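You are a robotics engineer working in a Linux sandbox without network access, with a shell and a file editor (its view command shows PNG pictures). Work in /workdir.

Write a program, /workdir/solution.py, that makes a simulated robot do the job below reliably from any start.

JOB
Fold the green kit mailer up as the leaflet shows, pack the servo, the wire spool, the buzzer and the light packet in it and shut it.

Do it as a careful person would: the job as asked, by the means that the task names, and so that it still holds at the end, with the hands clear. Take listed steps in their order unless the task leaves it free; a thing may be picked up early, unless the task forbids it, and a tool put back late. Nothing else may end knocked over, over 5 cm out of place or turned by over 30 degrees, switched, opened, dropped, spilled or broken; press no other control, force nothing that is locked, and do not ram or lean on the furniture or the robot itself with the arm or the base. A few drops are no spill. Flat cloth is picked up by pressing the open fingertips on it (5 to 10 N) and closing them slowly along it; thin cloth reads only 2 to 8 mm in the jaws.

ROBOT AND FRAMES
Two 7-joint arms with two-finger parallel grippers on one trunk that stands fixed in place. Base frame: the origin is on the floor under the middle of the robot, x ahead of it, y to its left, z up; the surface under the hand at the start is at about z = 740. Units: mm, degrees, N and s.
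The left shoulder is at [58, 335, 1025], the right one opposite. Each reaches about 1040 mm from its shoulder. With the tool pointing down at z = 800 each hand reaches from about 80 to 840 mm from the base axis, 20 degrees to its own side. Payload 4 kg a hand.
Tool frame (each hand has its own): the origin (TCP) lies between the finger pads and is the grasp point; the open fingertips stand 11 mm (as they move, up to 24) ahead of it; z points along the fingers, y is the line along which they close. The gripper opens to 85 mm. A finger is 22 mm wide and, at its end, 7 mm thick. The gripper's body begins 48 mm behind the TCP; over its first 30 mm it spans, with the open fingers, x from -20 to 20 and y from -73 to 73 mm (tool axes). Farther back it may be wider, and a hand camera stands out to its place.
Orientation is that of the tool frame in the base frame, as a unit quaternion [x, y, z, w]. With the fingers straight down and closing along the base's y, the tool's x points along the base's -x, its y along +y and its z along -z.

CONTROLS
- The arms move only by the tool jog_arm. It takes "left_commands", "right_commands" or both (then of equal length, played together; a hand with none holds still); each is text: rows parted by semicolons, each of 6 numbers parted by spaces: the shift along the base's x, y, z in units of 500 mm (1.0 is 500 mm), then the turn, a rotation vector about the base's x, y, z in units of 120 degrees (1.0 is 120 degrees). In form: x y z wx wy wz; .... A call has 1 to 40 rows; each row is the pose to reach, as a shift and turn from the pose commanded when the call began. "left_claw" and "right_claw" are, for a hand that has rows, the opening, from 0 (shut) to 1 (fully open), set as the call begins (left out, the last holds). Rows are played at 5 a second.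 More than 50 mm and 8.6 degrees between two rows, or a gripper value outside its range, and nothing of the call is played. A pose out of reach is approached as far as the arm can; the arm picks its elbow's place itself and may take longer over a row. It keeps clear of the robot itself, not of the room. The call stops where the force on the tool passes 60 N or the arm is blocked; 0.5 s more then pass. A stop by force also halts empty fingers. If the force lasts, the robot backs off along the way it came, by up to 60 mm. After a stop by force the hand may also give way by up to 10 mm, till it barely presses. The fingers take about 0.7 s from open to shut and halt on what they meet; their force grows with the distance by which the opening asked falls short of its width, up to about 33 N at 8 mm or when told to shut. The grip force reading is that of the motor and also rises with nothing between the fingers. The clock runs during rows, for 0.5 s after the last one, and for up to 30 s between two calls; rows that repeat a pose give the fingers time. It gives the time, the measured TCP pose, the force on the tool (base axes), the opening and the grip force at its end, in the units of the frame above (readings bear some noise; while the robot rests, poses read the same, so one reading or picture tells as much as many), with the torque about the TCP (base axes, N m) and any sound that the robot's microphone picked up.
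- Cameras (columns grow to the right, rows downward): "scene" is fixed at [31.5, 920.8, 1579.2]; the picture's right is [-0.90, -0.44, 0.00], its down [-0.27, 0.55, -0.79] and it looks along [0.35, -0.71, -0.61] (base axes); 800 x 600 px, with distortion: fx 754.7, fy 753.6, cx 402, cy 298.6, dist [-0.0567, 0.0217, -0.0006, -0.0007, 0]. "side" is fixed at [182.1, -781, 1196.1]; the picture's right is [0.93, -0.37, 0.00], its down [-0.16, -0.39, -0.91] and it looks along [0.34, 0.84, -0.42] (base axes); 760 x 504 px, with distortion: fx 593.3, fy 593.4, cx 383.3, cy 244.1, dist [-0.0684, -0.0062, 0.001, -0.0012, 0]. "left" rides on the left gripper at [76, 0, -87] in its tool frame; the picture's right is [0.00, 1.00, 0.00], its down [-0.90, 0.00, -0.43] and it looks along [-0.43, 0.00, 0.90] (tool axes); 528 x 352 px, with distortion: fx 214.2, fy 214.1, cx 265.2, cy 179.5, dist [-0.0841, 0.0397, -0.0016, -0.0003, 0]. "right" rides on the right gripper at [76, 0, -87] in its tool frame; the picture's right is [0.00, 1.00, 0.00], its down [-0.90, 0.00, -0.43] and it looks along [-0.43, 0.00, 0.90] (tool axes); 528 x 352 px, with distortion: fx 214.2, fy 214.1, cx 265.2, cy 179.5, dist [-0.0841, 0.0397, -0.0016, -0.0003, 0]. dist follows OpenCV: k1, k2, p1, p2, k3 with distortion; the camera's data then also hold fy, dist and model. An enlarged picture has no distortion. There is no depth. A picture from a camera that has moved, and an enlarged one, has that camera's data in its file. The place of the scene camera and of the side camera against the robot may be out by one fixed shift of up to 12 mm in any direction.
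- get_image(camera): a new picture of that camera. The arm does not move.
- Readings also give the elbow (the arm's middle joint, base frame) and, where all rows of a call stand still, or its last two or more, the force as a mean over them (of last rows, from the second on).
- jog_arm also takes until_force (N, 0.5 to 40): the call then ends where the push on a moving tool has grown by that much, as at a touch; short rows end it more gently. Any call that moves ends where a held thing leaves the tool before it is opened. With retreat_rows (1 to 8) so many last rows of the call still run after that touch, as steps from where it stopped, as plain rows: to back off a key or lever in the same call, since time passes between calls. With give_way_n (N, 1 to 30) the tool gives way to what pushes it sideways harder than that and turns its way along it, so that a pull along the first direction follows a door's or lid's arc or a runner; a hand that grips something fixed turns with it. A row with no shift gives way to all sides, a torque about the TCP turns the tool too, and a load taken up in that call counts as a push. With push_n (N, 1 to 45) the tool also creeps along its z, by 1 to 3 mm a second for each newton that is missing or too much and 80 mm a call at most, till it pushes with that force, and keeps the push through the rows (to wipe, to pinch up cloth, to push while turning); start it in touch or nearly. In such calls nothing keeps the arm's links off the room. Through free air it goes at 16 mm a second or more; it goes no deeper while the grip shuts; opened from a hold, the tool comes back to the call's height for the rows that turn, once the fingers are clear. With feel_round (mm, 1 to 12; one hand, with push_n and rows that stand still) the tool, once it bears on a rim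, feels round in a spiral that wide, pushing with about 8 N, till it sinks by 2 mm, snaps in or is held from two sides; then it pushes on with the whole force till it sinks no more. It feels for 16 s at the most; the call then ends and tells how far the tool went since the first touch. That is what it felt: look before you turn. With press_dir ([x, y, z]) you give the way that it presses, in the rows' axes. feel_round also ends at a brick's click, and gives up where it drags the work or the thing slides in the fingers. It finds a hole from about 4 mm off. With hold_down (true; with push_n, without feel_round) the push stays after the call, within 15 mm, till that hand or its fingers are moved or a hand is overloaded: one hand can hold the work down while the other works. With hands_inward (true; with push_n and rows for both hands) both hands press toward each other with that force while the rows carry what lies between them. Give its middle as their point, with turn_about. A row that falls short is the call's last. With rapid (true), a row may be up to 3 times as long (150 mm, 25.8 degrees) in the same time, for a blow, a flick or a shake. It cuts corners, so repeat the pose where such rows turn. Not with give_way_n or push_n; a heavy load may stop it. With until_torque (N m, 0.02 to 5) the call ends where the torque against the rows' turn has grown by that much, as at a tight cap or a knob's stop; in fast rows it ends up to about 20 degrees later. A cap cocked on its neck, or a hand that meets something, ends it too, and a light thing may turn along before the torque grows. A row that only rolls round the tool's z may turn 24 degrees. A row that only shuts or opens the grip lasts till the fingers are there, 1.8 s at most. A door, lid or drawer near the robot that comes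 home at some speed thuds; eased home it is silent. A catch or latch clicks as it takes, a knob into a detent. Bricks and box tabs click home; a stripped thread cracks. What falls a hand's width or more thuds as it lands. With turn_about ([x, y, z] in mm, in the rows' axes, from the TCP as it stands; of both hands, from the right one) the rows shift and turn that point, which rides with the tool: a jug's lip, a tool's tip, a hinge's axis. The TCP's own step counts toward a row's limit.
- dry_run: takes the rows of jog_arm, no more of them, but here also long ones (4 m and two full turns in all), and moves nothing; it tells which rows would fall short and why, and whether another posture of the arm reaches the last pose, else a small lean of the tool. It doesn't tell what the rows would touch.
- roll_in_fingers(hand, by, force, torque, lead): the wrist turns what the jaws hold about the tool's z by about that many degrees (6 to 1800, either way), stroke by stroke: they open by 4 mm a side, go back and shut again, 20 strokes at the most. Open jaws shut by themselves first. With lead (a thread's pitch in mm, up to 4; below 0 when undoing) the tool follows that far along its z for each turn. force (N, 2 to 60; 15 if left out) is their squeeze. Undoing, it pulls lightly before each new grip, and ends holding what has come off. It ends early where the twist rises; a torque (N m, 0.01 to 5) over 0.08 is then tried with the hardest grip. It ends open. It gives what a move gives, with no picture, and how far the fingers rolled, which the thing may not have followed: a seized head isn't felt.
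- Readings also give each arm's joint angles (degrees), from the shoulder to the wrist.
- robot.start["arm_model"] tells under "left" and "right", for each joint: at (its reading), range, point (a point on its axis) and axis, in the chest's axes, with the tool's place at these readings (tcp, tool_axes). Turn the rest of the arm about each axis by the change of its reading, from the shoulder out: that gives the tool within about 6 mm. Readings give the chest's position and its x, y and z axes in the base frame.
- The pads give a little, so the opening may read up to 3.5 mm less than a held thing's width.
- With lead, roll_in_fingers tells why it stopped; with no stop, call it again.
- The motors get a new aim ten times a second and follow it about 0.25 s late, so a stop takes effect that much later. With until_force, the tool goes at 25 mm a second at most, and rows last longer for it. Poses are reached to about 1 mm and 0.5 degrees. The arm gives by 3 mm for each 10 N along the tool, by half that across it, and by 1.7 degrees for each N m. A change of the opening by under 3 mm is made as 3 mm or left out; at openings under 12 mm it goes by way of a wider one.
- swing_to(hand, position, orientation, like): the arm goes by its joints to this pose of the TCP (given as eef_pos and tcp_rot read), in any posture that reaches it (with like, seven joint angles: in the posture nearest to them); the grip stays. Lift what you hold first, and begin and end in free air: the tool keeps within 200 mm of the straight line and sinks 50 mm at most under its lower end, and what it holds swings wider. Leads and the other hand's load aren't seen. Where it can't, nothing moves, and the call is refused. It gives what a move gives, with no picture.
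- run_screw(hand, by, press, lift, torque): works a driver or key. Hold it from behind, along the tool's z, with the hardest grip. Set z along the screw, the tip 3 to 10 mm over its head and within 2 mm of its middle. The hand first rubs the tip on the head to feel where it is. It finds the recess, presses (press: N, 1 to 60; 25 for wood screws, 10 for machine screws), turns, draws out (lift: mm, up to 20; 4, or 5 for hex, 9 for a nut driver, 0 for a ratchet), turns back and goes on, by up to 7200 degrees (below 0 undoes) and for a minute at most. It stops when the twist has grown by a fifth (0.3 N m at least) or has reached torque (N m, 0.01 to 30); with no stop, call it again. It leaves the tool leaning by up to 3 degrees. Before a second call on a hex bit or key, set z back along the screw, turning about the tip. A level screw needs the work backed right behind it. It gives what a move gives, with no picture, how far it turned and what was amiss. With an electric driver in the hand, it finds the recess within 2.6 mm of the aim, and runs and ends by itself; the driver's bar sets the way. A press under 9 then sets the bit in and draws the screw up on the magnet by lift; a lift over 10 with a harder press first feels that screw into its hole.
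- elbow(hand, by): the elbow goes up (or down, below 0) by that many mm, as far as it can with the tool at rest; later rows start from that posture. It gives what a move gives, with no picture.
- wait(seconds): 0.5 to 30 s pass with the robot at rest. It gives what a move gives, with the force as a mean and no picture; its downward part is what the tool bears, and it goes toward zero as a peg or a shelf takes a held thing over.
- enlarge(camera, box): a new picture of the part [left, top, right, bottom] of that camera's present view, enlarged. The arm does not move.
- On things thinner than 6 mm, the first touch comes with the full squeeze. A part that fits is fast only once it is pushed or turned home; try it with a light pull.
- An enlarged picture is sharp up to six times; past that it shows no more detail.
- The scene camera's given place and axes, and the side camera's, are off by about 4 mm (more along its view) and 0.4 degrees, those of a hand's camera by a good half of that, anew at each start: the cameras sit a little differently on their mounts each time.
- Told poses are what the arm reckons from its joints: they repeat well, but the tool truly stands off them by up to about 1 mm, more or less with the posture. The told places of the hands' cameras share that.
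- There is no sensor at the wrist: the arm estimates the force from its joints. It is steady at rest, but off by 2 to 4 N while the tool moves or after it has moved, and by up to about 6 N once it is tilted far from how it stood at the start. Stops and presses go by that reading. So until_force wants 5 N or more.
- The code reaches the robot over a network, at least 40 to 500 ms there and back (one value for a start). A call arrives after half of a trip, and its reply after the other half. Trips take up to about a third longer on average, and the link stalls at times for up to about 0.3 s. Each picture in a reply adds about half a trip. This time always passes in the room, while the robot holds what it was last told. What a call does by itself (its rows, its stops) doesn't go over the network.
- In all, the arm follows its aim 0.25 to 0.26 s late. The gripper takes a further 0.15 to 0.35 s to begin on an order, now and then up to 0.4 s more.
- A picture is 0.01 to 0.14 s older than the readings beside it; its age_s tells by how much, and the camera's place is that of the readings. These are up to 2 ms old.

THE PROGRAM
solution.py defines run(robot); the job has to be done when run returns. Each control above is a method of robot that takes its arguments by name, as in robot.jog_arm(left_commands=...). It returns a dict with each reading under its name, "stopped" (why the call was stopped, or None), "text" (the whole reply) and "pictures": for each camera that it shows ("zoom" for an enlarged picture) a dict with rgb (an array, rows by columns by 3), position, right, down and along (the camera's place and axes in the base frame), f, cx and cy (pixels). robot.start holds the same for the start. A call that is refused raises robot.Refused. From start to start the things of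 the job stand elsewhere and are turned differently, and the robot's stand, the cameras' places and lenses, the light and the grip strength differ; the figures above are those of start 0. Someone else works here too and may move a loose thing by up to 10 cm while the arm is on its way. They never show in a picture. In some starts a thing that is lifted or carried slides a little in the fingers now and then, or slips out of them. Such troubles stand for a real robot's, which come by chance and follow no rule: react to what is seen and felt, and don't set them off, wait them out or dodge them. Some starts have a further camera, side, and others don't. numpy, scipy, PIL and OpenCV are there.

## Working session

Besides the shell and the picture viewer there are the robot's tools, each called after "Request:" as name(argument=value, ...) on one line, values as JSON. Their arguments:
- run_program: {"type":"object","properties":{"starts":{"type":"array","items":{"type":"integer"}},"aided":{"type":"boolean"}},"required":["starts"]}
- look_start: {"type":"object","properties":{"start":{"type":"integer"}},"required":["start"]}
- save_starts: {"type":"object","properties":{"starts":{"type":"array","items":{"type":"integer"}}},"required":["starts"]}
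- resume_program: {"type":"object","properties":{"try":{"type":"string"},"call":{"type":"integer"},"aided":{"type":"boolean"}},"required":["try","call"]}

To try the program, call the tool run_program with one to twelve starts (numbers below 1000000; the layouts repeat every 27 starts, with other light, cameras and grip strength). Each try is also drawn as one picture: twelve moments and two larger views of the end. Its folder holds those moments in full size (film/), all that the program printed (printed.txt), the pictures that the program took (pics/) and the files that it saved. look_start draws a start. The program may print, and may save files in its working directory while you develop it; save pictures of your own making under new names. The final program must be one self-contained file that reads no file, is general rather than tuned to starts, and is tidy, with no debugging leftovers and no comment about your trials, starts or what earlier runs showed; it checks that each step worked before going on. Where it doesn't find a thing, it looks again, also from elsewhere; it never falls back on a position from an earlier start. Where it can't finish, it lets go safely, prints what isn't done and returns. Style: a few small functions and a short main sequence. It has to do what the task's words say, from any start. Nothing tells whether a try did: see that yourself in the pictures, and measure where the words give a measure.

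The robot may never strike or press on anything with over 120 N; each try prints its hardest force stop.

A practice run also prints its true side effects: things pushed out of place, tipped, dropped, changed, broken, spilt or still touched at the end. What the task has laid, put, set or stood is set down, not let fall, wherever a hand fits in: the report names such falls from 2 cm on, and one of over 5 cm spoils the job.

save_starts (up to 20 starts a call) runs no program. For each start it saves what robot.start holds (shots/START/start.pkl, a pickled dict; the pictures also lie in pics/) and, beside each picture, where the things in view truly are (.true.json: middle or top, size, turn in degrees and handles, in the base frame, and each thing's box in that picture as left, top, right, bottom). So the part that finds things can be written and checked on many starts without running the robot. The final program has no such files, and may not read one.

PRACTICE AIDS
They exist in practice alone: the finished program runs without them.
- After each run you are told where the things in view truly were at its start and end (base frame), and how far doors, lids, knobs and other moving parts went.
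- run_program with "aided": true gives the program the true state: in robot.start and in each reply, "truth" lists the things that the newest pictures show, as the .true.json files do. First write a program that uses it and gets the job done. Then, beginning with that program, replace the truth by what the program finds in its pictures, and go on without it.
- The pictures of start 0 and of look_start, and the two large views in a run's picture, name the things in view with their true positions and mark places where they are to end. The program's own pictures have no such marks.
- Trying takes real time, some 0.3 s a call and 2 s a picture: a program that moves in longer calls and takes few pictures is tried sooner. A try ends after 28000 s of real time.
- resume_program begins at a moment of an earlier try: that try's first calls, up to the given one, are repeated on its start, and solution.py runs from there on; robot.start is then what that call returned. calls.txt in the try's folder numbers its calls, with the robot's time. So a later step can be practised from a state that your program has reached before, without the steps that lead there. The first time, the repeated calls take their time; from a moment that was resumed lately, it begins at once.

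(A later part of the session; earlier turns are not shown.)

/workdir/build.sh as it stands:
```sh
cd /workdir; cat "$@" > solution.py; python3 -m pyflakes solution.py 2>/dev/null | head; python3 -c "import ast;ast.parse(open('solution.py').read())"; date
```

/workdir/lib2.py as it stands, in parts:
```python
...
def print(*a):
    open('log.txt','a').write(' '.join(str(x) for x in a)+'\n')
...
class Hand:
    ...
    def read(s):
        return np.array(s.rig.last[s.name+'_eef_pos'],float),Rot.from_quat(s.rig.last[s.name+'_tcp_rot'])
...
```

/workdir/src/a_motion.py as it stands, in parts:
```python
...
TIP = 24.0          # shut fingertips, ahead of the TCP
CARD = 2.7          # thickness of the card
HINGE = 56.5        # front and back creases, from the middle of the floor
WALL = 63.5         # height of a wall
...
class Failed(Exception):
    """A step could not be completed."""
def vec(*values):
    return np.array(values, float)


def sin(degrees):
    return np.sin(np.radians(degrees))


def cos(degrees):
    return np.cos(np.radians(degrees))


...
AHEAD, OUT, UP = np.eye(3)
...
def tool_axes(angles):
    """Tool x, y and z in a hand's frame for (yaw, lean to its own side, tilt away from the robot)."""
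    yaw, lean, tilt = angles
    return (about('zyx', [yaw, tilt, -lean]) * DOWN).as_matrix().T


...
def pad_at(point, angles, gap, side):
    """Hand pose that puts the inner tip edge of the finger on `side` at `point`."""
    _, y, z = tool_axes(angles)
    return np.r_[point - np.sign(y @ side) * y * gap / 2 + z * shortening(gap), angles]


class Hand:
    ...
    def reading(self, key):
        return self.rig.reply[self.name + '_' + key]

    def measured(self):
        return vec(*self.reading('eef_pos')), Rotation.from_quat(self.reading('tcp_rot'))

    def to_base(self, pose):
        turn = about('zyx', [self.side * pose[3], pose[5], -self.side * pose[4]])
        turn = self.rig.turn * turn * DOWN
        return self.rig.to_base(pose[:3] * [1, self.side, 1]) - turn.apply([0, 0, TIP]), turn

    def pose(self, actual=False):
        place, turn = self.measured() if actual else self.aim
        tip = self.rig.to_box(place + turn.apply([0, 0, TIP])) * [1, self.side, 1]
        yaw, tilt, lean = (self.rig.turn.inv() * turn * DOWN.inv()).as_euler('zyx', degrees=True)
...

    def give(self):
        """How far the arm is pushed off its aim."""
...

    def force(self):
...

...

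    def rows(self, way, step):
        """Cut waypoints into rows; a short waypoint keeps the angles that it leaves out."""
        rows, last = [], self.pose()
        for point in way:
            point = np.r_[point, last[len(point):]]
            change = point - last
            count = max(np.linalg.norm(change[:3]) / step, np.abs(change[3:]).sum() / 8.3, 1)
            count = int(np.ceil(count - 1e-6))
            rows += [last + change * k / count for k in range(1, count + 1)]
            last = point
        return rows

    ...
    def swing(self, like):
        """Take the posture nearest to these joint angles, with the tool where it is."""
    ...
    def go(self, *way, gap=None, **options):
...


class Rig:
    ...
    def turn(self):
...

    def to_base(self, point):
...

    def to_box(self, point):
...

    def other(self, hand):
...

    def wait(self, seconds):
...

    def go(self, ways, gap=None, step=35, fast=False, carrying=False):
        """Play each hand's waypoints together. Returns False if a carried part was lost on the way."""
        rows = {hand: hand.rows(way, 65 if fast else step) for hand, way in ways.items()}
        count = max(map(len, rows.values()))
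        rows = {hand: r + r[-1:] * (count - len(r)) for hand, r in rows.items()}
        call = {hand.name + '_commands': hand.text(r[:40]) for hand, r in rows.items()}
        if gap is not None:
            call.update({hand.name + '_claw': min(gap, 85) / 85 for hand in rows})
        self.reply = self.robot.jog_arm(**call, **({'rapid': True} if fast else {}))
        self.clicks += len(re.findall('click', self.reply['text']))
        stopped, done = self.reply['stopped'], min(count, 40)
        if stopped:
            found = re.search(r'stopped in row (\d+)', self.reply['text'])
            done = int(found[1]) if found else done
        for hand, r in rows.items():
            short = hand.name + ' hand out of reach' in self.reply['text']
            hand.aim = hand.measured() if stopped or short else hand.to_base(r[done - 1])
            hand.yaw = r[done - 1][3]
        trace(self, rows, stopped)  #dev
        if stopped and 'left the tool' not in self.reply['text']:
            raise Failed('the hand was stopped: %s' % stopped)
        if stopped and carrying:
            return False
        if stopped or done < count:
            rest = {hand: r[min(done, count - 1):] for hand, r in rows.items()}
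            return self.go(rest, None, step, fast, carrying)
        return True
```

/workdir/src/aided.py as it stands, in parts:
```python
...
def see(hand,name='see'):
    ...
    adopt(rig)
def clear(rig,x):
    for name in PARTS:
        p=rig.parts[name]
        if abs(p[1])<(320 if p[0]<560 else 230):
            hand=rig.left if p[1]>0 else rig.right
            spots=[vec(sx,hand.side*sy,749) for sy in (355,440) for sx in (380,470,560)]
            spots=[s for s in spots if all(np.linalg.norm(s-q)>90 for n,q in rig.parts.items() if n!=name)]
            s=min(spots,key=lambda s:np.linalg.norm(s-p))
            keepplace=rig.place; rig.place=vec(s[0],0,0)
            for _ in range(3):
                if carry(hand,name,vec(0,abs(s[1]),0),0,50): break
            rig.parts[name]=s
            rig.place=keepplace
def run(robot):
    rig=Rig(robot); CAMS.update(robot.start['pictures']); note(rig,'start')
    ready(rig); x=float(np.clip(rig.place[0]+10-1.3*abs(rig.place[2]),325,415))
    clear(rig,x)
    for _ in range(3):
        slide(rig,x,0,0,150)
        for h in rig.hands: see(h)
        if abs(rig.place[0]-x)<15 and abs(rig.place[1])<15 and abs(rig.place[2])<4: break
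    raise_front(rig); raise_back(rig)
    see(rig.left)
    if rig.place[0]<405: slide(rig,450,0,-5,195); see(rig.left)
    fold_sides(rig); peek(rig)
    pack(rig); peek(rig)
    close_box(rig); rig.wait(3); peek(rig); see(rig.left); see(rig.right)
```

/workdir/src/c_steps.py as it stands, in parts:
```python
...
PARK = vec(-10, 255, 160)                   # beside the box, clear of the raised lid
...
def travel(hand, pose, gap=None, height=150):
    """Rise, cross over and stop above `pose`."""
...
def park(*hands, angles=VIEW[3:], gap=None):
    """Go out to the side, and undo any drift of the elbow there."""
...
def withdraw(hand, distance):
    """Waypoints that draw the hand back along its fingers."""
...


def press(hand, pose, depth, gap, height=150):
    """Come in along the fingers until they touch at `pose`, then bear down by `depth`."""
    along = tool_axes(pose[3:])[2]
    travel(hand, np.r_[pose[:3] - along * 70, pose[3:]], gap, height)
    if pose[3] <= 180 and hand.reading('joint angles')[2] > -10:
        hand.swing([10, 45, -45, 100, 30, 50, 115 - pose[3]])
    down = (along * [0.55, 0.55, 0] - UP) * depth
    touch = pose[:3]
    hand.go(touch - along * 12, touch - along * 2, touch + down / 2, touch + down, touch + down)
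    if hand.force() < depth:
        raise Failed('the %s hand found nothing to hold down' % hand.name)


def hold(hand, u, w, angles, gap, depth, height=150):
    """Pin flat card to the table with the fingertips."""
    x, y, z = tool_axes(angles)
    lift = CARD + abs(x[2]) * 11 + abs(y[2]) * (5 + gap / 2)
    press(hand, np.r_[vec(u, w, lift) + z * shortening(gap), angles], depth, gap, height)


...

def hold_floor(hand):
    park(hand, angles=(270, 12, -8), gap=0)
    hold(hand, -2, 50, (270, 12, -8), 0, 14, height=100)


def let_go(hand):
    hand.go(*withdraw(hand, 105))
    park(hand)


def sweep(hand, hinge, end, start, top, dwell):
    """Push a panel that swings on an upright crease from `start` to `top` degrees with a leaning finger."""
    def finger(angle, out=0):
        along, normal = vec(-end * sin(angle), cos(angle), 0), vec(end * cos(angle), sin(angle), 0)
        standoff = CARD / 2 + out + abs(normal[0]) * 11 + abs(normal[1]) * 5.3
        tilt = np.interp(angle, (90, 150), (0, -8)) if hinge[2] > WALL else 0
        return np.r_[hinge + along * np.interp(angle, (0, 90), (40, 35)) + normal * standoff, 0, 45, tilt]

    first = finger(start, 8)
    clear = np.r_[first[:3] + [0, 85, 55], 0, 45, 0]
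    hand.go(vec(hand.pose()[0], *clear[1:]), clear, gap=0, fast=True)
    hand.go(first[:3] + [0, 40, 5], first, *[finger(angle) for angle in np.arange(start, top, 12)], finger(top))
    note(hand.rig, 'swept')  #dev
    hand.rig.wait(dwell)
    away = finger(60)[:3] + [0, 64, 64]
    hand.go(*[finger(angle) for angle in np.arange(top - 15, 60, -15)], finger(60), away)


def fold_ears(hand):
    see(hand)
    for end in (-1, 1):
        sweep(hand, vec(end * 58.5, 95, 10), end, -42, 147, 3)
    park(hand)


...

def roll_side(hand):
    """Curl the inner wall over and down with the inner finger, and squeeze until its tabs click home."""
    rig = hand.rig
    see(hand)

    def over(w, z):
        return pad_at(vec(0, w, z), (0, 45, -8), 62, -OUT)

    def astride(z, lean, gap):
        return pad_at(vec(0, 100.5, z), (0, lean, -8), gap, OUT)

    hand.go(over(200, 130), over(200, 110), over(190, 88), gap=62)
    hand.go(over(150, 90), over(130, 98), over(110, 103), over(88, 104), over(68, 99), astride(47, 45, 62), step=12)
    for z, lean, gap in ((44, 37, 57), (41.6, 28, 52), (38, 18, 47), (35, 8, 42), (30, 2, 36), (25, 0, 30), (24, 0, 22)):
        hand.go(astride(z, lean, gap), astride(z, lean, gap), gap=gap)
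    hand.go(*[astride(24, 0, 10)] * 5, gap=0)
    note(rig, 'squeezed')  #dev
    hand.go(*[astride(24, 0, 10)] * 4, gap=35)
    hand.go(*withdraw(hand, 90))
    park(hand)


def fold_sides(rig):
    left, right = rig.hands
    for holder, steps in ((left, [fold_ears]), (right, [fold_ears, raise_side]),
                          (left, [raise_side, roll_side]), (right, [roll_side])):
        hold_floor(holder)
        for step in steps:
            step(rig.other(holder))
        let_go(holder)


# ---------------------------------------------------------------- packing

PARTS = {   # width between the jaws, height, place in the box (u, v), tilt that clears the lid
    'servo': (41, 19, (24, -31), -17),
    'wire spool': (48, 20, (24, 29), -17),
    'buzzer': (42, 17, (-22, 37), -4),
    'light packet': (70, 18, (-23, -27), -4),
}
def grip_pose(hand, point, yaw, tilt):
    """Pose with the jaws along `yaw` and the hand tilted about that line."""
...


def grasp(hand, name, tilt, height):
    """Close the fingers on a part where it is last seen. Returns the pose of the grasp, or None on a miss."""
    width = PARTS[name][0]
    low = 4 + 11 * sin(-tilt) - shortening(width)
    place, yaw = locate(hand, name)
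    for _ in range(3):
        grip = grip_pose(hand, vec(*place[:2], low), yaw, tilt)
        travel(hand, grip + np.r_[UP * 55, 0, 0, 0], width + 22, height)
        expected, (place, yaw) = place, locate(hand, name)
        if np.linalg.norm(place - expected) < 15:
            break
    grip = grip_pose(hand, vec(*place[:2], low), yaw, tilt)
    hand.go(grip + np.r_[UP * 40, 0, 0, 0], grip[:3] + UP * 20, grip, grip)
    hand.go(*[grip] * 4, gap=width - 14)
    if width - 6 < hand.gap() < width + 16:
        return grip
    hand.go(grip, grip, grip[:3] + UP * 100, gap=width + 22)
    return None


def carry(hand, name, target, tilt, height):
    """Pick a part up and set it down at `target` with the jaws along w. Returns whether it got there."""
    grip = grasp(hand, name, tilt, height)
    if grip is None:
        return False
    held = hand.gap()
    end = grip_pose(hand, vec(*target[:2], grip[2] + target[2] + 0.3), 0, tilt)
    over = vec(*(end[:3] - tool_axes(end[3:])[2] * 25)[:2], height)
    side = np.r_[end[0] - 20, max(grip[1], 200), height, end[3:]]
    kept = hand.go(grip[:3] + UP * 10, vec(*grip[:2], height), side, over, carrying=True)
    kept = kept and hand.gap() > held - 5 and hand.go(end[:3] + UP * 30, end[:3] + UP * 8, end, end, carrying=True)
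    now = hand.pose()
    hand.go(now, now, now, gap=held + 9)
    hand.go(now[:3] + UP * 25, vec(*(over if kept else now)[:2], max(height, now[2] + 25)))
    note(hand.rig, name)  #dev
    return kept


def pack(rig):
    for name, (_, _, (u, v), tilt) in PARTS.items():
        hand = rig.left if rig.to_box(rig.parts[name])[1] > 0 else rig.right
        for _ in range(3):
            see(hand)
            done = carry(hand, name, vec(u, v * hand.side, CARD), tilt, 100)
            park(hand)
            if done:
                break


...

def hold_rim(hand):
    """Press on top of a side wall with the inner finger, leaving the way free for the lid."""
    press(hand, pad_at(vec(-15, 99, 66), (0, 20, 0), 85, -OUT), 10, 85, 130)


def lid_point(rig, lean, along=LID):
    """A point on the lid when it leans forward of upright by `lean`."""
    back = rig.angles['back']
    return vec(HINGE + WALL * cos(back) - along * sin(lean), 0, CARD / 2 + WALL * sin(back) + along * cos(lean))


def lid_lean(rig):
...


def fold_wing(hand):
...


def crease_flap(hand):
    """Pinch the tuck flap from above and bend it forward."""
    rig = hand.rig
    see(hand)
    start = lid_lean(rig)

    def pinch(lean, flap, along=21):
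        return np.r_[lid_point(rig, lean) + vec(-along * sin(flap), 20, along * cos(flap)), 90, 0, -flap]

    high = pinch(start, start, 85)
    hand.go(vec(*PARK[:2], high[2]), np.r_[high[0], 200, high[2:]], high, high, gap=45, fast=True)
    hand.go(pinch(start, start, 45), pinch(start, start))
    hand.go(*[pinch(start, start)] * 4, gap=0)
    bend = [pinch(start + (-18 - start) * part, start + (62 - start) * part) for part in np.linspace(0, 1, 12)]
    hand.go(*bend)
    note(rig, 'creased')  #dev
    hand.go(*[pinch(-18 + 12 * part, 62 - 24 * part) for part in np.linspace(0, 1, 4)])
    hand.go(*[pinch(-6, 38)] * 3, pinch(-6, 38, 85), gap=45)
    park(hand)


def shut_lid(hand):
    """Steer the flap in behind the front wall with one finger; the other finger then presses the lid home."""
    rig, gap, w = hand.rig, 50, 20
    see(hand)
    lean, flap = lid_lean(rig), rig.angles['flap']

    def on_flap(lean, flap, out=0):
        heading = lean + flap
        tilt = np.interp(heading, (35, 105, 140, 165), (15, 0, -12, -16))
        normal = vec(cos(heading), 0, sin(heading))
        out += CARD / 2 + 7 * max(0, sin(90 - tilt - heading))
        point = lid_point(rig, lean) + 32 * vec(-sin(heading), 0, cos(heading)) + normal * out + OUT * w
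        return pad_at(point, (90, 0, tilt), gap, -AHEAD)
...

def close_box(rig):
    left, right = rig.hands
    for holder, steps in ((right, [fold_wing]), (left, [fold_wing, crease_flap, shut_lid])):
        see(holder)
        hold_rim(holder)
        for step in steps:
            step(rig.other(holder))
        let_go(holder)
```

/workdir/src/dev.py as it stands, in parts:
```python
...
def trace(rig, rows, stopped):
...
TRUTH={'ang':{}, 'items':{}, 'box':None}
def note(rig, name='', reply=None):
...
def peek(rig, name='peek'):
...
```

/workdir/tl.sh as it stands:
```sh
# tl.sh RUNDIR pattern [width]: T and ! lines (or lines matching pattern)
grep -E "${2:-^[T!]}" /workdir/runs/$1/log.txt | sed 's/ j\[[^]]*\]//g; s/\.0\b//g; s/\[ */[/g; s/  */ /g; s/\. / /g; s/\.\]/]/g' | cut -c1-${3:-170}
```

View /workdir/pics/m.png

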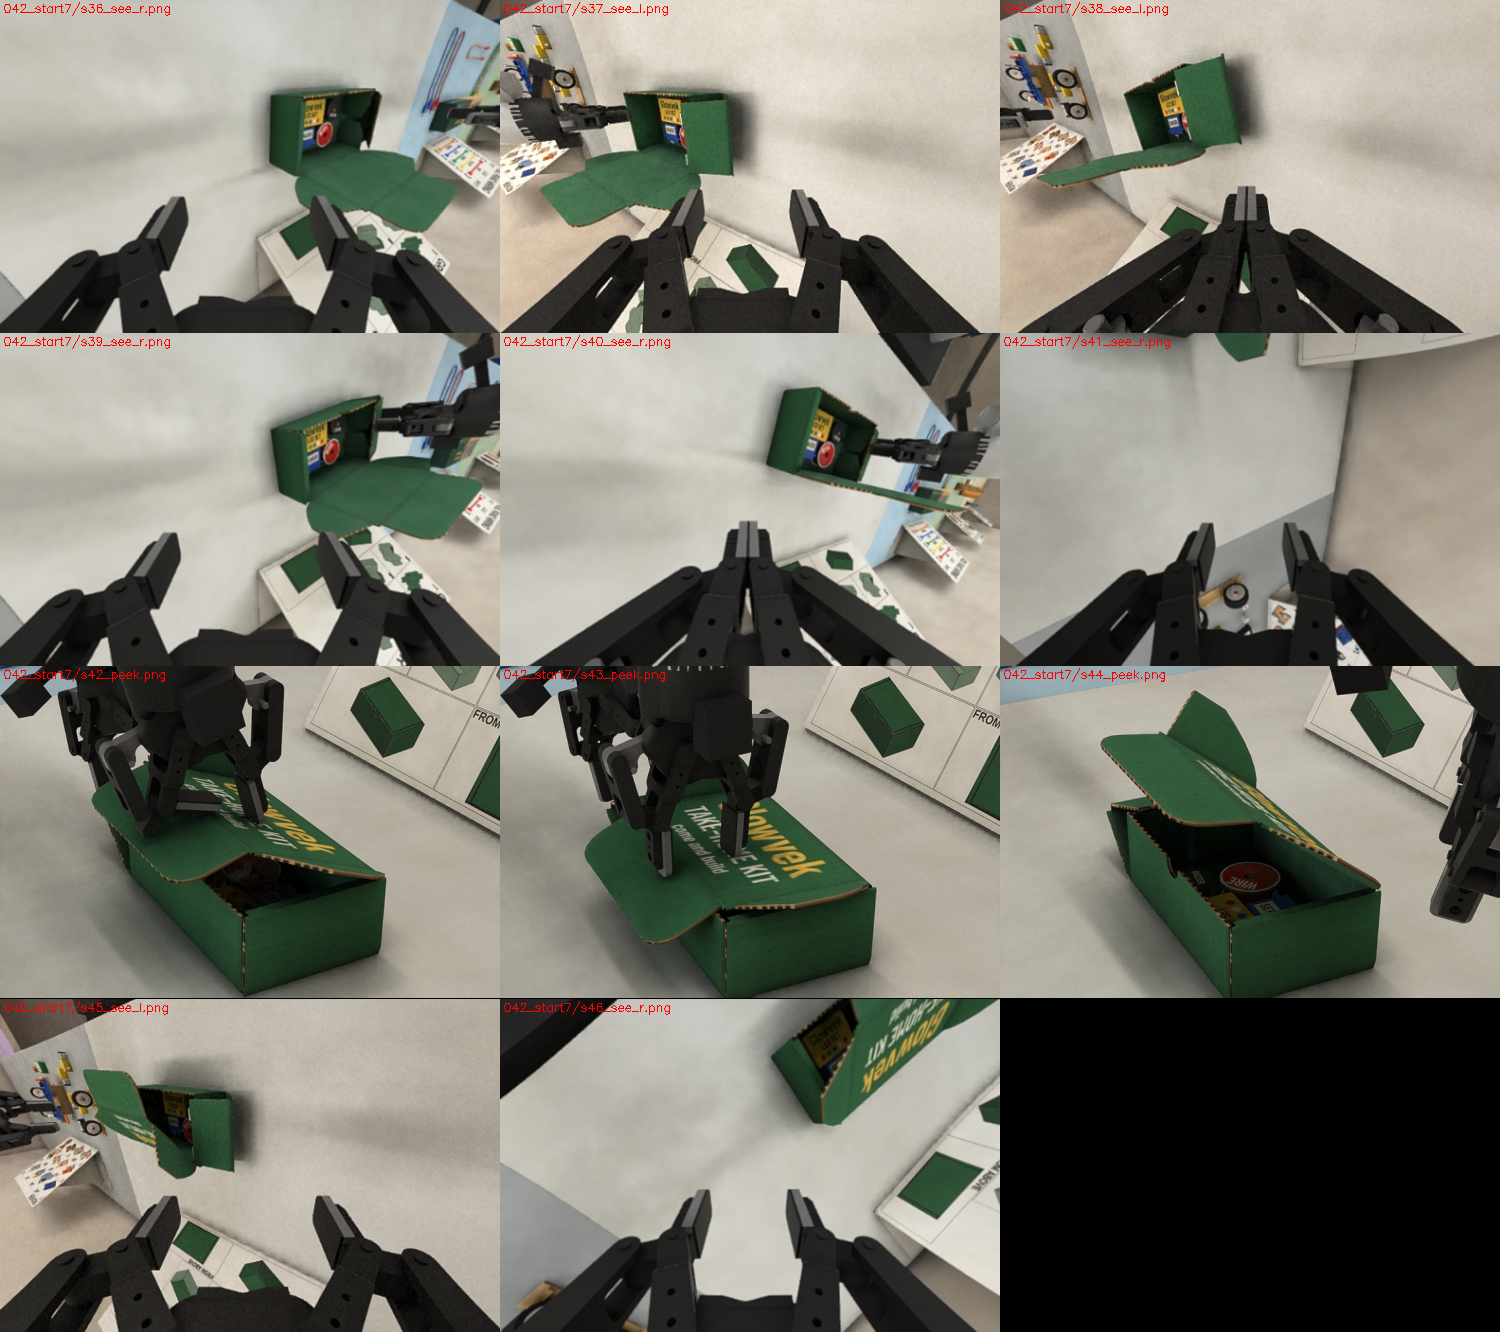

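```bash
cd /workdir; for s in 24 0 7 13; do echo == $s; grep -E "^!" runs/042_start$s/log.txt | sed 's/\.0\b//g; s/\[ */[/g; s/  */ /g; s/\. / /g; s/\.\]/]/g; s/, approached as far as the arm can//; s/(1 is at the shoulder)//g; s/the commanded pose is now the measured one//' | cut -c1-215; done; ./tl.sh 042_start0 '^T' 200 | awk '$2>560' | sed 's/ser([^)]*); //; s/wir([^)]*); //; s/buz([^)]*); //; s/lig([^)]*); //' | head -12
```

```text
== 24
! 233 raise_back l 0.1 209.6 44.9 270 8 -0 F[-1 1 0] e[0 0 0] g70 j[18 23 3 136 -26 20 -80] stopped in row 3 (left hand): the held thing left the tool; 
! 449 roll_side r 0.9 92.1 25.3 0 -0 -8 F[1 2 1] e[0 0 0] g9 j[1 50 -51 110 64 47 93] stopped in row 3 (right hand): the held thing left the tool; 
! 453 roll_side r 0.7 92.1 25.4 0 0 -8 F[1 -1 -2] e[0.7 -3.4 1.5] g35 j[1 49 -51 110 64 47 93]
! 459 let_go l -14.5 69.5 117.9 270 12 -8 F[0 0 1] e[1.9 -1.3 11.4] g0 j[24 23 -9 114 -3 29 -122]
! 468 park l -7.7 255 171.7 7 34 -0 F[-1 -1 2] e[2.3 -0 11.7] g0 j[-64 60 -90 112 34 56 137]
! 469 park l -7.6 254.3 171.3 -0 35 -0 F[-2 -1 1] e[2.4 -0.7 11.3] g0 j[-64 62 -92 112 36 57 142]
! 482 press r -0.1 46.1 22.3 270 11 -8 F[1 -1 -2] e[0 0 0] g9 j[29 37 -4 114 -10 17 -111] stopped in row 6 (right hand): the force on the tool passed its limit at 69 N (the readings are from after the stop); 
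== 0
! 185 raise_back l 1.6 208.9 46 270 8 -0 F[0 0 0] e[0 0 0] g60 j[18 30 8 122 -25 30 -80] stopped in row 3 (left hand): the held thing left the tool; 
! 401 roll_side r 0.5 86.6 31.8 0 1 -9 F[0 -2 3] e[0.5 -8.9 7.9] g36 j[13 38 -31 116 49 31 105]
! 520 carry l 25 27 14.8 -0 1 -18 F[-1 0 2] e[1 -2 8.1] g57 j[27 45 -32 109 68 38 68]
! 573 carry r -23.1 25.5 5.8 -0 1 -5 F[0 0 -1] e[-0.1 -1.5 6.3] g78 j[9 52 -51 110 63 46 89]
! 652 park r 3.6 255.6 206 90 -0 -38 F[-1 1 0] e[0 0 0] g45 j[-1 -9 -23 145 57 14 12] right hand out of reach: row 5 (row 5: joint 4 at its end ; short by 7 mm and 0 degrees)
! 680 shut_lid r -34.7 18.1 84.1 91 1 -5 F[-3 2 6] e[0 0 0] g51 j[10 41 -54 109 48 51 -2] stopped in row 6 (right hand): the held thing left the tool; 
! 693 shut_lid r -46.1 18.4 101.6 90 0 1 F[0 0 0] e[0 0 0] g50 j[8 42 -57 105 41 57 5] stopped in row 3 (right hand): the held thing left the tool; 
== 7
! 230 raise_back l -2.3 210.3 44.9 271 8 -0 F[-1 0 -2] e[0 0 0] g60 j[5 27 -11 130 -7 21 -101] stopped in row 3 (left hand): the held thing left the tool; 
! 528 grasp l -68.3 360.4 23.3 -0 -0 -17 F[0 -1 0] e[0 0 0] g70 j[-54 69 -86 145 99 72 84] left hand out of reach: row 3 (row 3: joint 4 at its end ; short by 21 mm and 0 degrees)
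! 529 grasp l -68.2 360.4 14.4 -0 0 -16 F[-1 0 2] e[0 0 0] g48 j[-54 73 -86 145 100 74 84] left hand out of reach: row 1 (row 1: joint 4 at its end ; short by 11 mm and 0 degrees)
! 538 carry l 25.2 23.9 23.2 0 -2 -17 F[0 0 0] e[1.2 -5.1 16.5] g58 j[6 69 -74 102 88 77 73]
! 581 carry r -22.2 25.9 6.4 -0 1 -4 F[-3 0 13] e[0.8 -1.1 6.9] g68 j[11 53 -48 102 57 48 92] heard: click, click
! 584 carry r -22.9 25.8 5.8 -0 0 -4 F[-1 0 0] e[0.1 -1.2 6.3] g78 j[11 54 -48 102 57 49 92]
! 654 park r 3.5 255.8 205.7 90 0 -38 F[0 -1 0] e[0 0 0] g45 j[-1 -8 -22 145 58 13 13] right hand out of reach: row 5 (row 5: joint 4 at its end ; short by 6 mm and 0 degrees)
! 677 shut_lid r -48.4 20.4 72.2 90 -0 -1 F[0 0 2] e[0 0 0] g50 j[-102 -42 -124 108 -44 54 87] stopped in row 3 (right hand): the held thing left the tool; 
! 693 park r -9.5 254.2 160.2 39 20 -0 F[0 -1 -2] e[0 0 0] g49 j[-175 -16 -159 118 -30 56 175] right hand out of reach: row 15 (row 15: joint 1, 7 at its end ; short by 2 mm and 6 degrees)
! 700 let_go l -32.8 172 137.1 14 21 -6 F[0 0 -2] e[0.8 0.1 5 ] g85 j[-43 35 -76 126 34 33 114]
! 703 park l -9.8 254.5 165.3 -0 36 -0 F[-1 1 0] e[0.2 -0.5 5.3] g85 j[-66 60 -89 116 32 53 148]
== 13
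! 210 raise_back l -1.4 208.7 44 271 8 -0 F[0 1 -1] e[0 0 0] g60 j[15 26 2 131 -23 22 -84] stopped in row 3 (left hand): the held thing left the tool; 
! 516 grasp l -69.3 381.4 24.4 -0 0 -17 F[-2 -1 2] e[0 0 0] g70 j[-60 69 -86 145 98 69 91] left hand out of reach: row 3 (row 3: joint 4 at its end ; short by 21 mm and 0 degrees)
! 517 grasp l -68.6 381.8 14.8 -0 0 -17 F[0 -1 2] e[0 0 0] g48 j[-59 72 -86 145 100 72 90] left hand out of reach: row 1 (row 1: joint 4 at its end ; short by 11 mm and 1 degrees)
! 526 carry l 25.3 22.5 23.7 -0 -2 -17 F[0 0 2] e[1.3 -6.5 16.9] g58 j[6 68 -72 103 88 76 72]
! 546 carry r -29.4 84.4 99.4 0 -0 -4 F[1 0 2] e[0 0 0] g28 j[-2 43 -59 106 48 57 102] heard: thud stopped in row 15 (right hand): the held thing left the tool; 
! 556 travel r -36.2 129.6 59.6 0 0 -4 F[-1 -2 5] e[0.1 -1.8 2.4] g66 j[-5 42 -53 114 52 46 103] heard: click, click
! 608 carry r -22.1 25.8 15.5 0 -1 -5 F[2 1 0] e[0.9 -1.2 16 ] g78 j[19 53 -43 95 51 51 92]
! 678 park r -4.3 254.6 179 90 0 -38 F[0 0 1] e[0 0 0] g45 j[-26 15 -85 145 80 49 -38] right hand out of reach: row 6 (row 6: joint 4 at its end ; short by 20 mm and 0 degrees)
! 695 shut_lid r -49.2 20.4 65 90 -0 -1 F[1 0 5] e[0 0 0] g49 j[11 56 -68 100 58 66 -14] stopped in row 6 (right hand): the held thing left the tool; 
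! 716 let_go l -32.9 169.1 137.5 14 20 -6 F[-1 -1 0] e[0.9 -1.4 5.3] g85 j[-50 44 -81 122 39 42 121]
! 718 park l -9.3 253.7 164.6 -0 36 0 F[-1 -1 1] e[0.7 -1.3 4.6] g85 j[-64 66 -90 105 34 66 155]
T 575 light packet : box 422 -16 yaw 5; FW 81; RIW 62; RFE 83; RBE 86; BW 73; ROW 46; RWT 28; LFE 84
T 578 peek : box 422 -16 yaw 5; LIW 63; RWT 28; RIW 62; LWT 30; LLW 61; ROW 46; LOW 40; RFE 83; LFE 84
T 578 see_r : box 422 -16 yaw 5; LIW 63; RWT 28; RIW 62; LWT 30; LLW 61; ROW 46; LOW 40; RFE 83; LFE 84
T 584 see_l : box 421 -16 yaw 5; RWT 36; RIW 80; ROW 51; RFE 83; RBE 98; FW 81; BW 73; LIW 63
T 591 swept : box 422 -16 yaw 5; RWT 36; LLW 159; RIW 81; ROW 51; RFE 84; RBE 102; L -6; LBE 89; LIW 63
T 606 see_l : box 422 -16 yaw 5; LIW 63; RWT 30; LWT 30; RIW 65; LLW 92; ROW 49; LOW 40; RFE 81; LFE 84
T 612 see_r : box 422 -16 yaw 5; LWT 38; LIW 81; LOW 46; LFE 84; LBE 99; LLW 92; FW 83; BW 75; RWT 30; L -2
T 621 swept : box 409 -20 yaw -3; LWT 35; LIW 86; LOW 46; LFE 85; RLW 5; L 4; LBE 89; LLW 92; RBE 86
T 631 see_r : box 409 -20 yaw -3; LWT 36; LIW 86; LOW 44; LFE 86; LBE 89; LLW 91; FW 87; BW 90; RLW 5; L 2
T 645 creased : box 410 -20 yaw -3; LWT 37; TF 77; LIW 86; LOW 44; LFE 91; LBE 93; L -12; LLW 91; RLW 5; FW 87
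T 657 see_r : box 410 -20 yaw -3; LWT 37; LIW 86; LOW 44; LFE 91; LBE 93; LLW 91; FW 87; BW 86; RLW 5
T 666 shutting : box 410 -20 yaw -3; LWT 36; TF 71; LIW 87; LOW 44; LFE 94; L 12; LBE 95; LLW 92; RLW 5; FW 88
```

```bash
cd /workdir; cat > items.py <<'E'
import json,glob,numpy as np
for s in range(27):
    T={}
    for f in glob.glob(f'shots/{s}/pics/*.true.json'):
        d=json.load(open(f)); d=d if isinstance(d,list) else d.get('things',d)
        for t in d: T[t['name']]=t
    o=[]
    for n in ('green kit mailer','servo','wire spool','buzzer','light packet'):
        t=T.get(n)
        o.append('%s(%d,%d,%d)'%(n[:3],*t['centre'][:2],t.get('yaw',0)) if t else '-')
    print(s,' '.join(o))
E
python3 items.py
```

```text
0 gre(407,42,-91) ser(498,348,148) wir(597,232,51) buz(467,-369,72) lig(706,-250,-162)
1 gre(321,-24,-64) ser(312,317,172) wir(492,276,-35) buz(459,-379,-138) lig(334,-411,178)
2 gre(413,53,-94) ser(568,396,-136) wir(555,276,125) buz(602,-167,133) lig(415,-247,-45)
3 gre(353,-69,-78) ser(443,199,46) wir(573,167,-162) buz(468,-345,-88) lig(287,-415,111)
4 gre(327,8,-84) ser(617,330,-37) wir(484,236,-162) buz(580,-191,-55) lig(456,-225,168)
5 gre(406,92,-73) ser(579,380,-178) wir(644,305,148) buz(618,-76,148) lig(495,-228,-58)
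6 gre(449,9,-116) ser(594,271,-177) wir(617,391,46) buz(610,-266,90) lig(374,-277,-44)
7 gre(362,75,-94) ser(482,383,-99) wir(525,263,125) buz(394,-276,-99) lig(525,-252,5)
8 gre(405,-1,-67) ser(439,254,-139) wir(591,285,-120) buz(670,-338,-159) lig(618,-181,-6)
9 gre(452,-45,-65) ser(556,279,-121) wir(466,256,56) buz(662,-185,149) lig(395,-298,77)
10 gre(435,109,-83) ser(545,367,-69) wir(637,439,120) buz(600,-153,13) lig(700,-192,-94)
11 gre(489,33,-101) ser(632,261,-104) wir(445,339,-16) buz(656,-347,-4) lig(583,-242,-9)
12 gre(398,58,-103) ser(615,233,99) wir(707,226,-161) buz(545,-271,-15) lig(433,-435,167)
13 gre(397,135,-55) ser(500,412,-111) wir(376,378,20) buz(496,-224,-34) lig(552,-138,-62)
14 gre(409,-39,-70) ser(549,329,139) wir(484,199,64) buz(595,-292,-168) lig(345,-289,68)
15 gre(446,33,-119) ser(585,407,-78) wir(697,259,170) buz(714,-351,9) lig(372,-341,-91)
16 gre(320,157,-80) ser(471,472,153) wir(604,334,78) buz(420,-128,-170) lig(279,-240,-5)
17 gre(352,-18,-106) ser(504,345,13) wir(349,268,29) buz(576,-229,-65) lig(383,-336,-97)
18 gre(370,1,-117) ser(420,344,56) wir(602,359,-164) buz(611,-355,66) lig(497,-268,146)
19 gre(311,53,-74) ser(404,365,163) wir(510,294,137) buz(338,-268,-65) lig(513,-177,-16)
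20 gre(320,-31,-80) ser(419,325,137) wir(403,245,87) buz(477,-311,-17) lig(586,-235,16)
21 gre(352,9,-94) ser(385,313,52) wir(552,303,-97) buz(523,-250,-92) lig(384,-303,-77)
22 gre(352,72,-111) ser(407,387,-40) wir(582,264,-17) buz(500,-290,38) lig(618,-210,161)
23 gre(318,-18,-111) ser(575,197,-4) wir(296,299,-121) buz(328,-304,166) lig(446,-396,-147)
24 gre(317,10,-89) ser(415,286,97) wir(531,265,-140) buz(606,-196,93) lig(487,-267,116)
25 gre(422,-55,-124) ser(569,264,14) wir(592,187,178) buz(451,-317,-102) lig(406,-520,150)
26 gre(404,3,-61) ser(472,264,-29) wir(606,259,-7) buz(425,-317,151) lig(667,-195,-107)
```

```bash
cd /workdir; python3 - <<'E'
import re
a=open('src/a_motion.py').read()
old=a[a.index("        for hand, r in rows.items():\n            short"):a.index("        return True\n")]
new='''        rest = {hand: r[min(done, count - 1):] for hand, r in rows.items()}
        for hand in self.hands:
            if hand in rows:
                hand.aim, hand.yaw = hand.to_base(rows[hand][done - 1]), rows[hand][done - 1][3]
            elif stopped:       # a stop slackens the hand that holds the box, too
                rest[hand] = [hand.pose()]
            short = hand.name + ' hand out of reach' in self.reply['text']
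            released = hand in rows and gap and hand.force() < 6 and np.linalg.norm(hand.give()) > 2.5
            if stopped or short or released:
                hand.aim = hand.measured()
        trace(self, rows, stopped)  #dev
        if stopped and 'left the tool' not in self.reply['text']:
            raise Failed('the hand was stopped: %s' % stopped)
        if stopped and carrying:
            return False
        if stopped or done < count:
            return self.go(rest, None, step, fast, carrying)
'''
a=a.replace(old,new)
a=a.replace('''    def rows(self, way, step):''','''    def reaches(self, pose):
        """Whether the wrist is at a comfortable distance from the shoulder in this pose."""
        wrist = self.rig.to_base((pose[:3] - tool_axes(pose[3:])[2] * WRIST) * [1, self.side, 1])
        return 285 < np.linalg.norm(wrist - SHOULDER * [1, self.side, 1]) < 705

    def rows(self, way, step):''')
a=a.replace("CARD = 2.7 ","WRIST = 333.0       # middle of the wrist, behind them\nSHOULDER = np.array([58.0, 335.0, 1025.0])\nCARD = 2.7 ")
open('src/a_motion.py','w').write(a)

c=open('src/c_steps.py').read()
def sub(old,new):
    global c
    assert c.count(old)==1,(c.count(old),old)
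    c=c.replace(old,new)
def block(start,end,new):
    global c
    i=c.index(start); j=c.index(end,i); c=c[:i]+new+c[j:]
block("def press(hand","def hold(hand",'''def press(hand, pose, depth, gap, height=150, swerve=0):
    """Come in along the fingers until they touch at `pose`, then bear down by `depth`.

    Until it is low, the hand stays `swerve` degrees nearer to the robot, away from the lid.
    """
    along = tool_axes(pose[3:])[2]

    def back(distance):
        return np.r_[pose[:3] - along * distance, pose[3:]] - swerve * distance / 70 * vec(2, 0, 0, 0, 0, 1)

    travel(hand, back(70), gap, height)
    if pose[3] <= 180 and hand.reading('joint angles')[2] > -10:
        hand.swing([10, 45, -45, 100, 30, 50, 115 - pose[3]])
    down = np.r_[(along * [0.55, 0.55, 0] - UP) * depth, 0, 0, 0]
    hand.go(back(12), back(2), pose + down / 2, pose + down, pose + down)
    if hand.force() < depth:
        raise Failed('the %s hand found nothing to hold down' % hand.name)


''')
sub("def hold(hand, u, w, angles, gap, depth, height=150):","def hold(hand, u, w, angles, gap, depth, height=150, swerve=0):")
sub("angles], depth, gap, height)","angles], depth, gap, height, swerve)")
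block("def hold_floor","def fold_ears",'''def hold_floor(hand):
    park(hand, angles=(270, 12, -6), gap=0)
    hold(hand, -9, 50, (270, 12, 0), 0, 14, height=100, swerve=6)


def let_go(hand):
    """Take the holding hand away, tilted clear of the lid."""
    now = hand.pose(actual=True)
    along = tool_axes(now[3:])[2]
    hand.go(now[:3] - along * 6, *[now - np.r_[along * distance + AHEAD * 12, 0, 0, 6] for distance in (60, 105)])
    park(hand)


def sweep(hand, hinge, end, start, top, dwell):
    """Push a panel that swings on an upright crease from `start` to `top` degrees with a leaning finger."""
    def finger(angle, out=0):
        along, normal = vec(-end * sin(angle), cos(angle), 0), vec(end * cos(angle), sin(angle), 0)
        standoff = CARD / 2 + out + abs(normal[0]) * 11 + abs(normal[1]) * 4.2
        tilt = np.interp(angle, (90, 150), (0, -8)) if hinge[2] > WALL else 0
        return np.r_[hinge + along * np.interp(angle, (45, 100), (41, 36)) + normal * standoff, 0, 56, tilt]

    first = finger(start, 8)
    clear = first + [0, 85, 55, 0, 0, 0]
    hand.go(vec(hand.pose()[0], *clear[1:]), clear, gap=0, fast=True)
    hand.go(first[:3] + [0, 40, 5], first, *[finger(angle) for angle in np.arange(start, top, 12)], finger(top))
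    note(hand.rig, 'swept')  #dev
    hand.rig.wait(dwell)
    away = finger(60)[:3] + [0, 75, 50]
    hand.go(*[finger(angle) for angle in np.arange(top - 15, 60, -15)], finger(60), away)


''')
sub("vec(end * 58.5, 95, 10)","vec(end * 58.5, 95, 21)")
block("def roll_side","def fold_sides",'''def roll_side(hand):
    """Curl the inner wall over with the inner finger, squeeze it upright and drag it down till its tabs click."""
    rig = hand.rig

    def over(w, z):
        return pad_at(vec(0, w, z), (0, 45, -8), 62, -OUT)

    def astride(z, lean, gap):
        return pad_at(vec(0, 100.5, z), (0, lean, -8), gap, OUT)

    curl = (44, 37, 57), (41.6, 28, 52), (38, 18, 47), (35, 8, 42), (30, 2, 36), (26, 0, 30), (26, 0, 22)
    clicks = rig.clicks
    for _ in range(3):
        see(hand)
        hand.go(over(200, 130), over(200, 110), over(190, 88), gap=62)
        hand.go(over(150, 90), over(130, 98), over(110, 103), over(88, 104), over(68, 99), astride(47, 45, 62), step=12)
        for z, lean, gap in curl:
            hand.go(astride(z, lean, gap), astride(z, lean, gap), gap=gap)
        hand.go(*[astride(26, 0, 10)] * 5, gap=0)
        note(rig, 'squeezed')  #dev
        for z in (20, 15, 11, 7):
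            if rig.clicks < clicks + 2 and hand.force() < 38:
                hand.go(*[astride(z, 0, 10)] * 3, step=2)
                note(rig, 'dragged')  #dev
        hand.go(*[hand.pose()] * 4, gap=35)
        hand.go(*withdraw(hand, 75))
        if rig.clicks < clicks + 2:
            hand.go(*[vec(0, 94, 90)] * 4, gap=0)
            hand.go(vec(0, 94, 70), vec(0, 94, 58), vec(0, 94, 58), step=4)
            note(rig, 'topped')  #dev
            hand.go(vec(0, 94, 110))
        park(hand)
        if rig.clicks > clicks:
            return
    raise Failed('the %s side wall does not click home' % hand.name)


''')
block("def carry","def pack",'''def carry(hand, name, target, tilt, rim=0):
    """Pick a part up and set it down at `target` with the jaws along w. Returns whether it got there.

    The part travels low, and rises only to pass a `rim` of that height.
    """
    grip = grasp(hand, name, tilt)
    if grip is None:
        return False
    held, low, high = hand.gap(), 38, max(38, rim + 12)
    end = grip_pose(hand, vec(*target[:2], grip[2] + target[2] + 0.3), 0, tilt)
    over = vec(*(end[:3] - tool_axes(end[3:])[2] * (20 if rim else 0))[:2], high)
    way = [np.r_[over, end[3:]]]
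    if rim:
        way = [np.r_[over[0], max(grip[1], 220), low, end[3:]], vec(over[0], 185, low), vec(over[0], 165, high), over]
    kept = hand.go(grip[:3] + UP * 10, vec(*grip[:2], low), *way, over, carrying=True)
    kept = kept and hand.gap() > held - 5 and hand.go(end[:3] + UP * 25, end[:3] + UP * 8, end, end, carrying=True)
    hand.go(*[hand.pose()] * 3, gap=held + 9)
    now = hand.pose()
    hand.go(now[:3] + UP * 25, vec(*(over if kept else now)[:2], max(100, now[2] + 25)))
    note(hand.rig, name)  #dev
    return kept


''')
sub("def grasp(hand, name, tilt, height):","def grasp(hand, name, tilt):")
sub("width + 22, height)","width + 22, 100)")
sub("CARD), tilt, 100)","CARD), tilt, 66)")
block("def hold_rim","def lid_point",'''def pinch_front(hand):
    """Take hold of the front wall, so that the box cannot turn."""
    grip = vec(-HINGE - 1.5, 4, 38, 90, 10, 0)
    hand.go(np.r_[PARK, grip[3:]], grip + [0, 20, 122, 0, 0, 0], gap=30, fast=True)
    hand.go(grip[:3] + [0, 8, 45], grip, grip)
    hand.go(*[grip] * 4, gap=0)
    hand.go(*[grip[:3] - UP * 6] * 2)


def hold_rim(hand):
    """Press on top of a side wall with the inner finger, leaving the way free for the lid."""
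    press(hand, pad_at(vec(-15, 97, 66), (0, 30, 0), 85, -OUT), 13, 85, 130)


''')
sub('''    hand.go(*[pinch(-6, 38)] * 3, pinch(-6, 38, 85), gap=45)
''','''    clear = pinch(-6, 38, 85)
    hand.go(*[pinch(-6, 38)] * 3, clear, np.r_[clear[:5], 0], gap=45)
''')
sub("lean, flap = lid_lean(rig), rig.angles['flap']","lean, flap = lid_lean(rig), 41")
c=c[:c.index("def close_box")]+'''def close_box(rig):
    for holder in (rig.right, rig.left):
        see(holder)
        pinch_front(holder)
        fold_wing(rig.other(holder))
        holder.go(*[holder.pose()] * 3, gap=30)
        holder.go(*withdraw(holder, 140))
        park(holder)
    see(rig.left)
    hold_rim(rig.left)
    crease_flap(rig.right)
    peek(rig)  #dev
    shut_lid(rig.right)
    let_go(rig.left)
'''
open('src/c_steps.py','w').write(c)

d=open('src/aided.py').read()
i=d.index('def clear'); j=d.index('def run')
d=d[:i]+'''def clear(rig,x):
    keepplace=rig.place
    for name in PARTS:
        p=rig.parts[name]; hand=rig.left if p[1]>0 else rig.right
        rig.place=vec(450,0,0)
        q=rig.to_box(p)*[1,hand.side,1]
        yaw=0 if name in ('wire spool','buzzer') else (hand.side*TRUTH['items'][name]['yaw']+90+30)%180-30
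        if abs(p[1])<(320 if p[0]<560 else 230) or not hand.reaches(grip_pose(hand,q*[1,1,0],yaw,PARTS[name][3])):
            tilt=next((t for t in (0,14,-14,24,-24) if hand.reaches(grip_pose(hand,q*[1,1,0],yaw,t))),0)
            spots=[vec(sx,hand.side*sy,749) for sy in (355,440) for sx in (480,570)]
            spots=[s for s in spots if all(np.linalg.norm(s-q)>90 for n,q in rig.parts.items() if n!=name)]
            s=min(spots,key=lambda s:np.linalg.norm(s-p))
            for _ in range(3):
                if carry(hand,name,vec(s[0]-450,abs(s[1]),0),tilt): break
            rig.parts[name]=s; TRUTH['items'][name]=dict(TRUTH['items'][name],centre=list(s))
    rig.place=keepplace
'''+d[j:]
d=d.replace("if rig.place[0]<405: slide","if rig.place[0]<430: slide")
open('src/aided.py','w').write(d)
E
./build.sh src/a_motion.py src/c_steps.py src/dev.py src/aided.py; cat fake.py | head -60; for s in 24 1 23; do python3 fake.py $s 2>&1 | tail -3; done
```

```text
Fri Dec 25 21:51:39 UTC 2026
# kinematic stand-in: catches exceptions and row-limit violations without the simulator
import sys,pickle,json,glob,numpy as np,os
from scipy.spatial.transform import Rotation as R
class Fake:
    class Refused(Exception): pass
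    def __init__(s,n):
        s.start=pickle.load(open(f'/workdir/shots/{n}/start.pkl','rb')); T={}
        for f in glob.glob(f'/workdir/shots/{n}/pics/*.true.json'):
            for t in json.load(open(f))['things']: T[t['name']]=t
        s.start['truth']=list(T.values()); s.st=dict(s.start); s.st.update(stopped=None,text=''); s.calls=0
        for h in ('left','right'): s.st[h+'_force']=[0,0,40]
    def jog_arm(s,rapid=False,**k):
        n=0
        for h in ('left','right'):
            if h+'_commands' not in k: continue
            rows=np.array([[float(x) for x in r.split()] for r in k[h+'_commands'].split(';')]); n=len(rows); assert n<=40
            p0=np.zeros(3); r0=R.identity()
            for r in rows:
                p=r[:3]*500; q=R.from_rotvec(r[3:]*120,degrees=True); m=3 if rapid else 1
                assert np.linalg.norm(p-p0)<=50*m and np.degrees((q*r0.inv()).magnitude())<=8.6*m,(h,p-p0,np.degrees((q*r0.inv()).magnitude()))
                p0,r0=p,q
            s.true=getattr(s,'true',{}); base=s.true.get(h,np.array(s.st[h+'_eef_pos']))+p0; s.true[h]=base
            s.st[h+'_eef_pos']=list(base+[2,0,0]); s.st[h+'_tcp_rot']=list((r0*R.from_quat(s.st[h+'_tcp_rot'])).as_quat())
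            if h+'_claw' in k: assert 0<=k[h+'_claw']<=1; s.st[h+'_finger_gap']=85*k[h+'_claw']
        s.st['time_s']+=n*0.2+0.8; s.calls+=1; return dict(s.st)
    def wait(s,seconds): assert 0.5<=seconds<=30; s.st['time_s']+=seconds; return dict(s.st)
    def get_image(s,camera): return dict(s.st)
    def enlarge(s,camera,box): return dict(s.st,pictures={'zoom':s.start['pictures'][camera]})
    def swing_to(s,hand,position,orientation,like): s.st[hand+'_eef_pos']=position; return dict(s.st)
if __name__=='__main__':
    os.system('rm -rf /tmp/fk; mkdir /tmp/fk'); os.chdir('/tmp/fk'); sys.path.insert(0,'/workdir'); import solution
    f=Fake(int(sys.argv[1])); solution.run(f); print(f.st['time_s'],f.calls)
  File "/workdir/solution.py", line 506, in roll_side
    raise Failed('the %s side wall does not click home' % hand.name)
solution.Failed: the right side wall does not click home
  File "/workdir/solution.py", line 506, in roll_side
    raise Failed('the %s side wall does not click home' % hand.name)
solution.Failed: the right side wall does not click home
  File "/workdir/solution.py", line 506, in roll_side
    raise Failed('the %s side wall does not click home' % hand.name)
solution.Failed: the right side wall does not click home
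```

```bash
cd /workdir; sed -i "s/s.st.update(stopped=None,text='')/s.st.update(stopped=None,text='click click')/" fake.py; for s in 24 1 23; do python3 fake.py $s 2>&1 | tail -3; done; grep -c carry /tmp/fk/log.txt
```

```text
/workdir/solution.py:169: UserWarning: Gimbal lock detected. Setting third angle to zero since it is not possible to uniquely determine all angles.
  rows = {hand: hand.rows(way, 65 if fast else step) for hand, way in ways.items()}
790.6000000000004 302
/workdir/solution.py:169: UserWarning: Gimbal lock detected. Setting third angle to zero since it is not possible to uniquely determine all angles.
  rows = {hand: hand.rows(way, 65 if fast else step) for hand, way in ways.items()}
798.6000000000005 286
/workdir/solution.py:169: UserWarning: Gimbal lock detected. Setting third angle to zero since it is not possible to uniquely determine all angles.
  rows = {hand: hand.rows(way, 65 if fast else step) for hand, way in ways.items()}
813.0000000000002 298
0
```

```bash
cd /workdir; python3 -W error fake.py 24 2>&1 | grep -E "line|Warn" | tail -8; cut -c1-100 /tmp/fk/log.txt | tail -4; grep -c grasp /tmp/fk/log.txt
```

```text
  File "/workdir/solution.py", line 702, in <genexpr>
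  File "/workdir/solution.py", line 96, in give
  File "/workdir/solution.py", line 90, in pose
  File "scipy/spatial/transform/_rotation.pyx", line 2173, in scipy.spatial.transform._rotation.Rotation.as_euler
  File "scipy/spatial/transform/_rotation.pyx", line 2021, in scipy.spatial.transform._rotation.Rotation._compute_euler
  File "scipy/spatial/transform/_rotation.pyx", line 378, in scipy.spatial.transform._rotation._compute_euler_from_quat
  File "scipy/spatial/transform/_rotation.pyx", line 184, in scipy.spatial.transform._rotation._get_angles
UserWarning: Gimbal lock detected. Setting third angle to zero since it is not possible to uniquely determine all angles.
T 715 see_l : box 317 10 yaw 1
! 717 travel l -13.0 162.3 94.1 0 30 0 F[ 0  0 40] e[ 2. -0. -0.] g85 j[-12  27 -40  88  18  71 150]
! 719 press l -13.0 123.7 20.5 0 30 0 F[ 0  0 40] e[ 2. -0. -0.] g85 j[-12  27 -40  88  18  71 150] 
T 719 see_r : box 317 10 yaw 1
72
```

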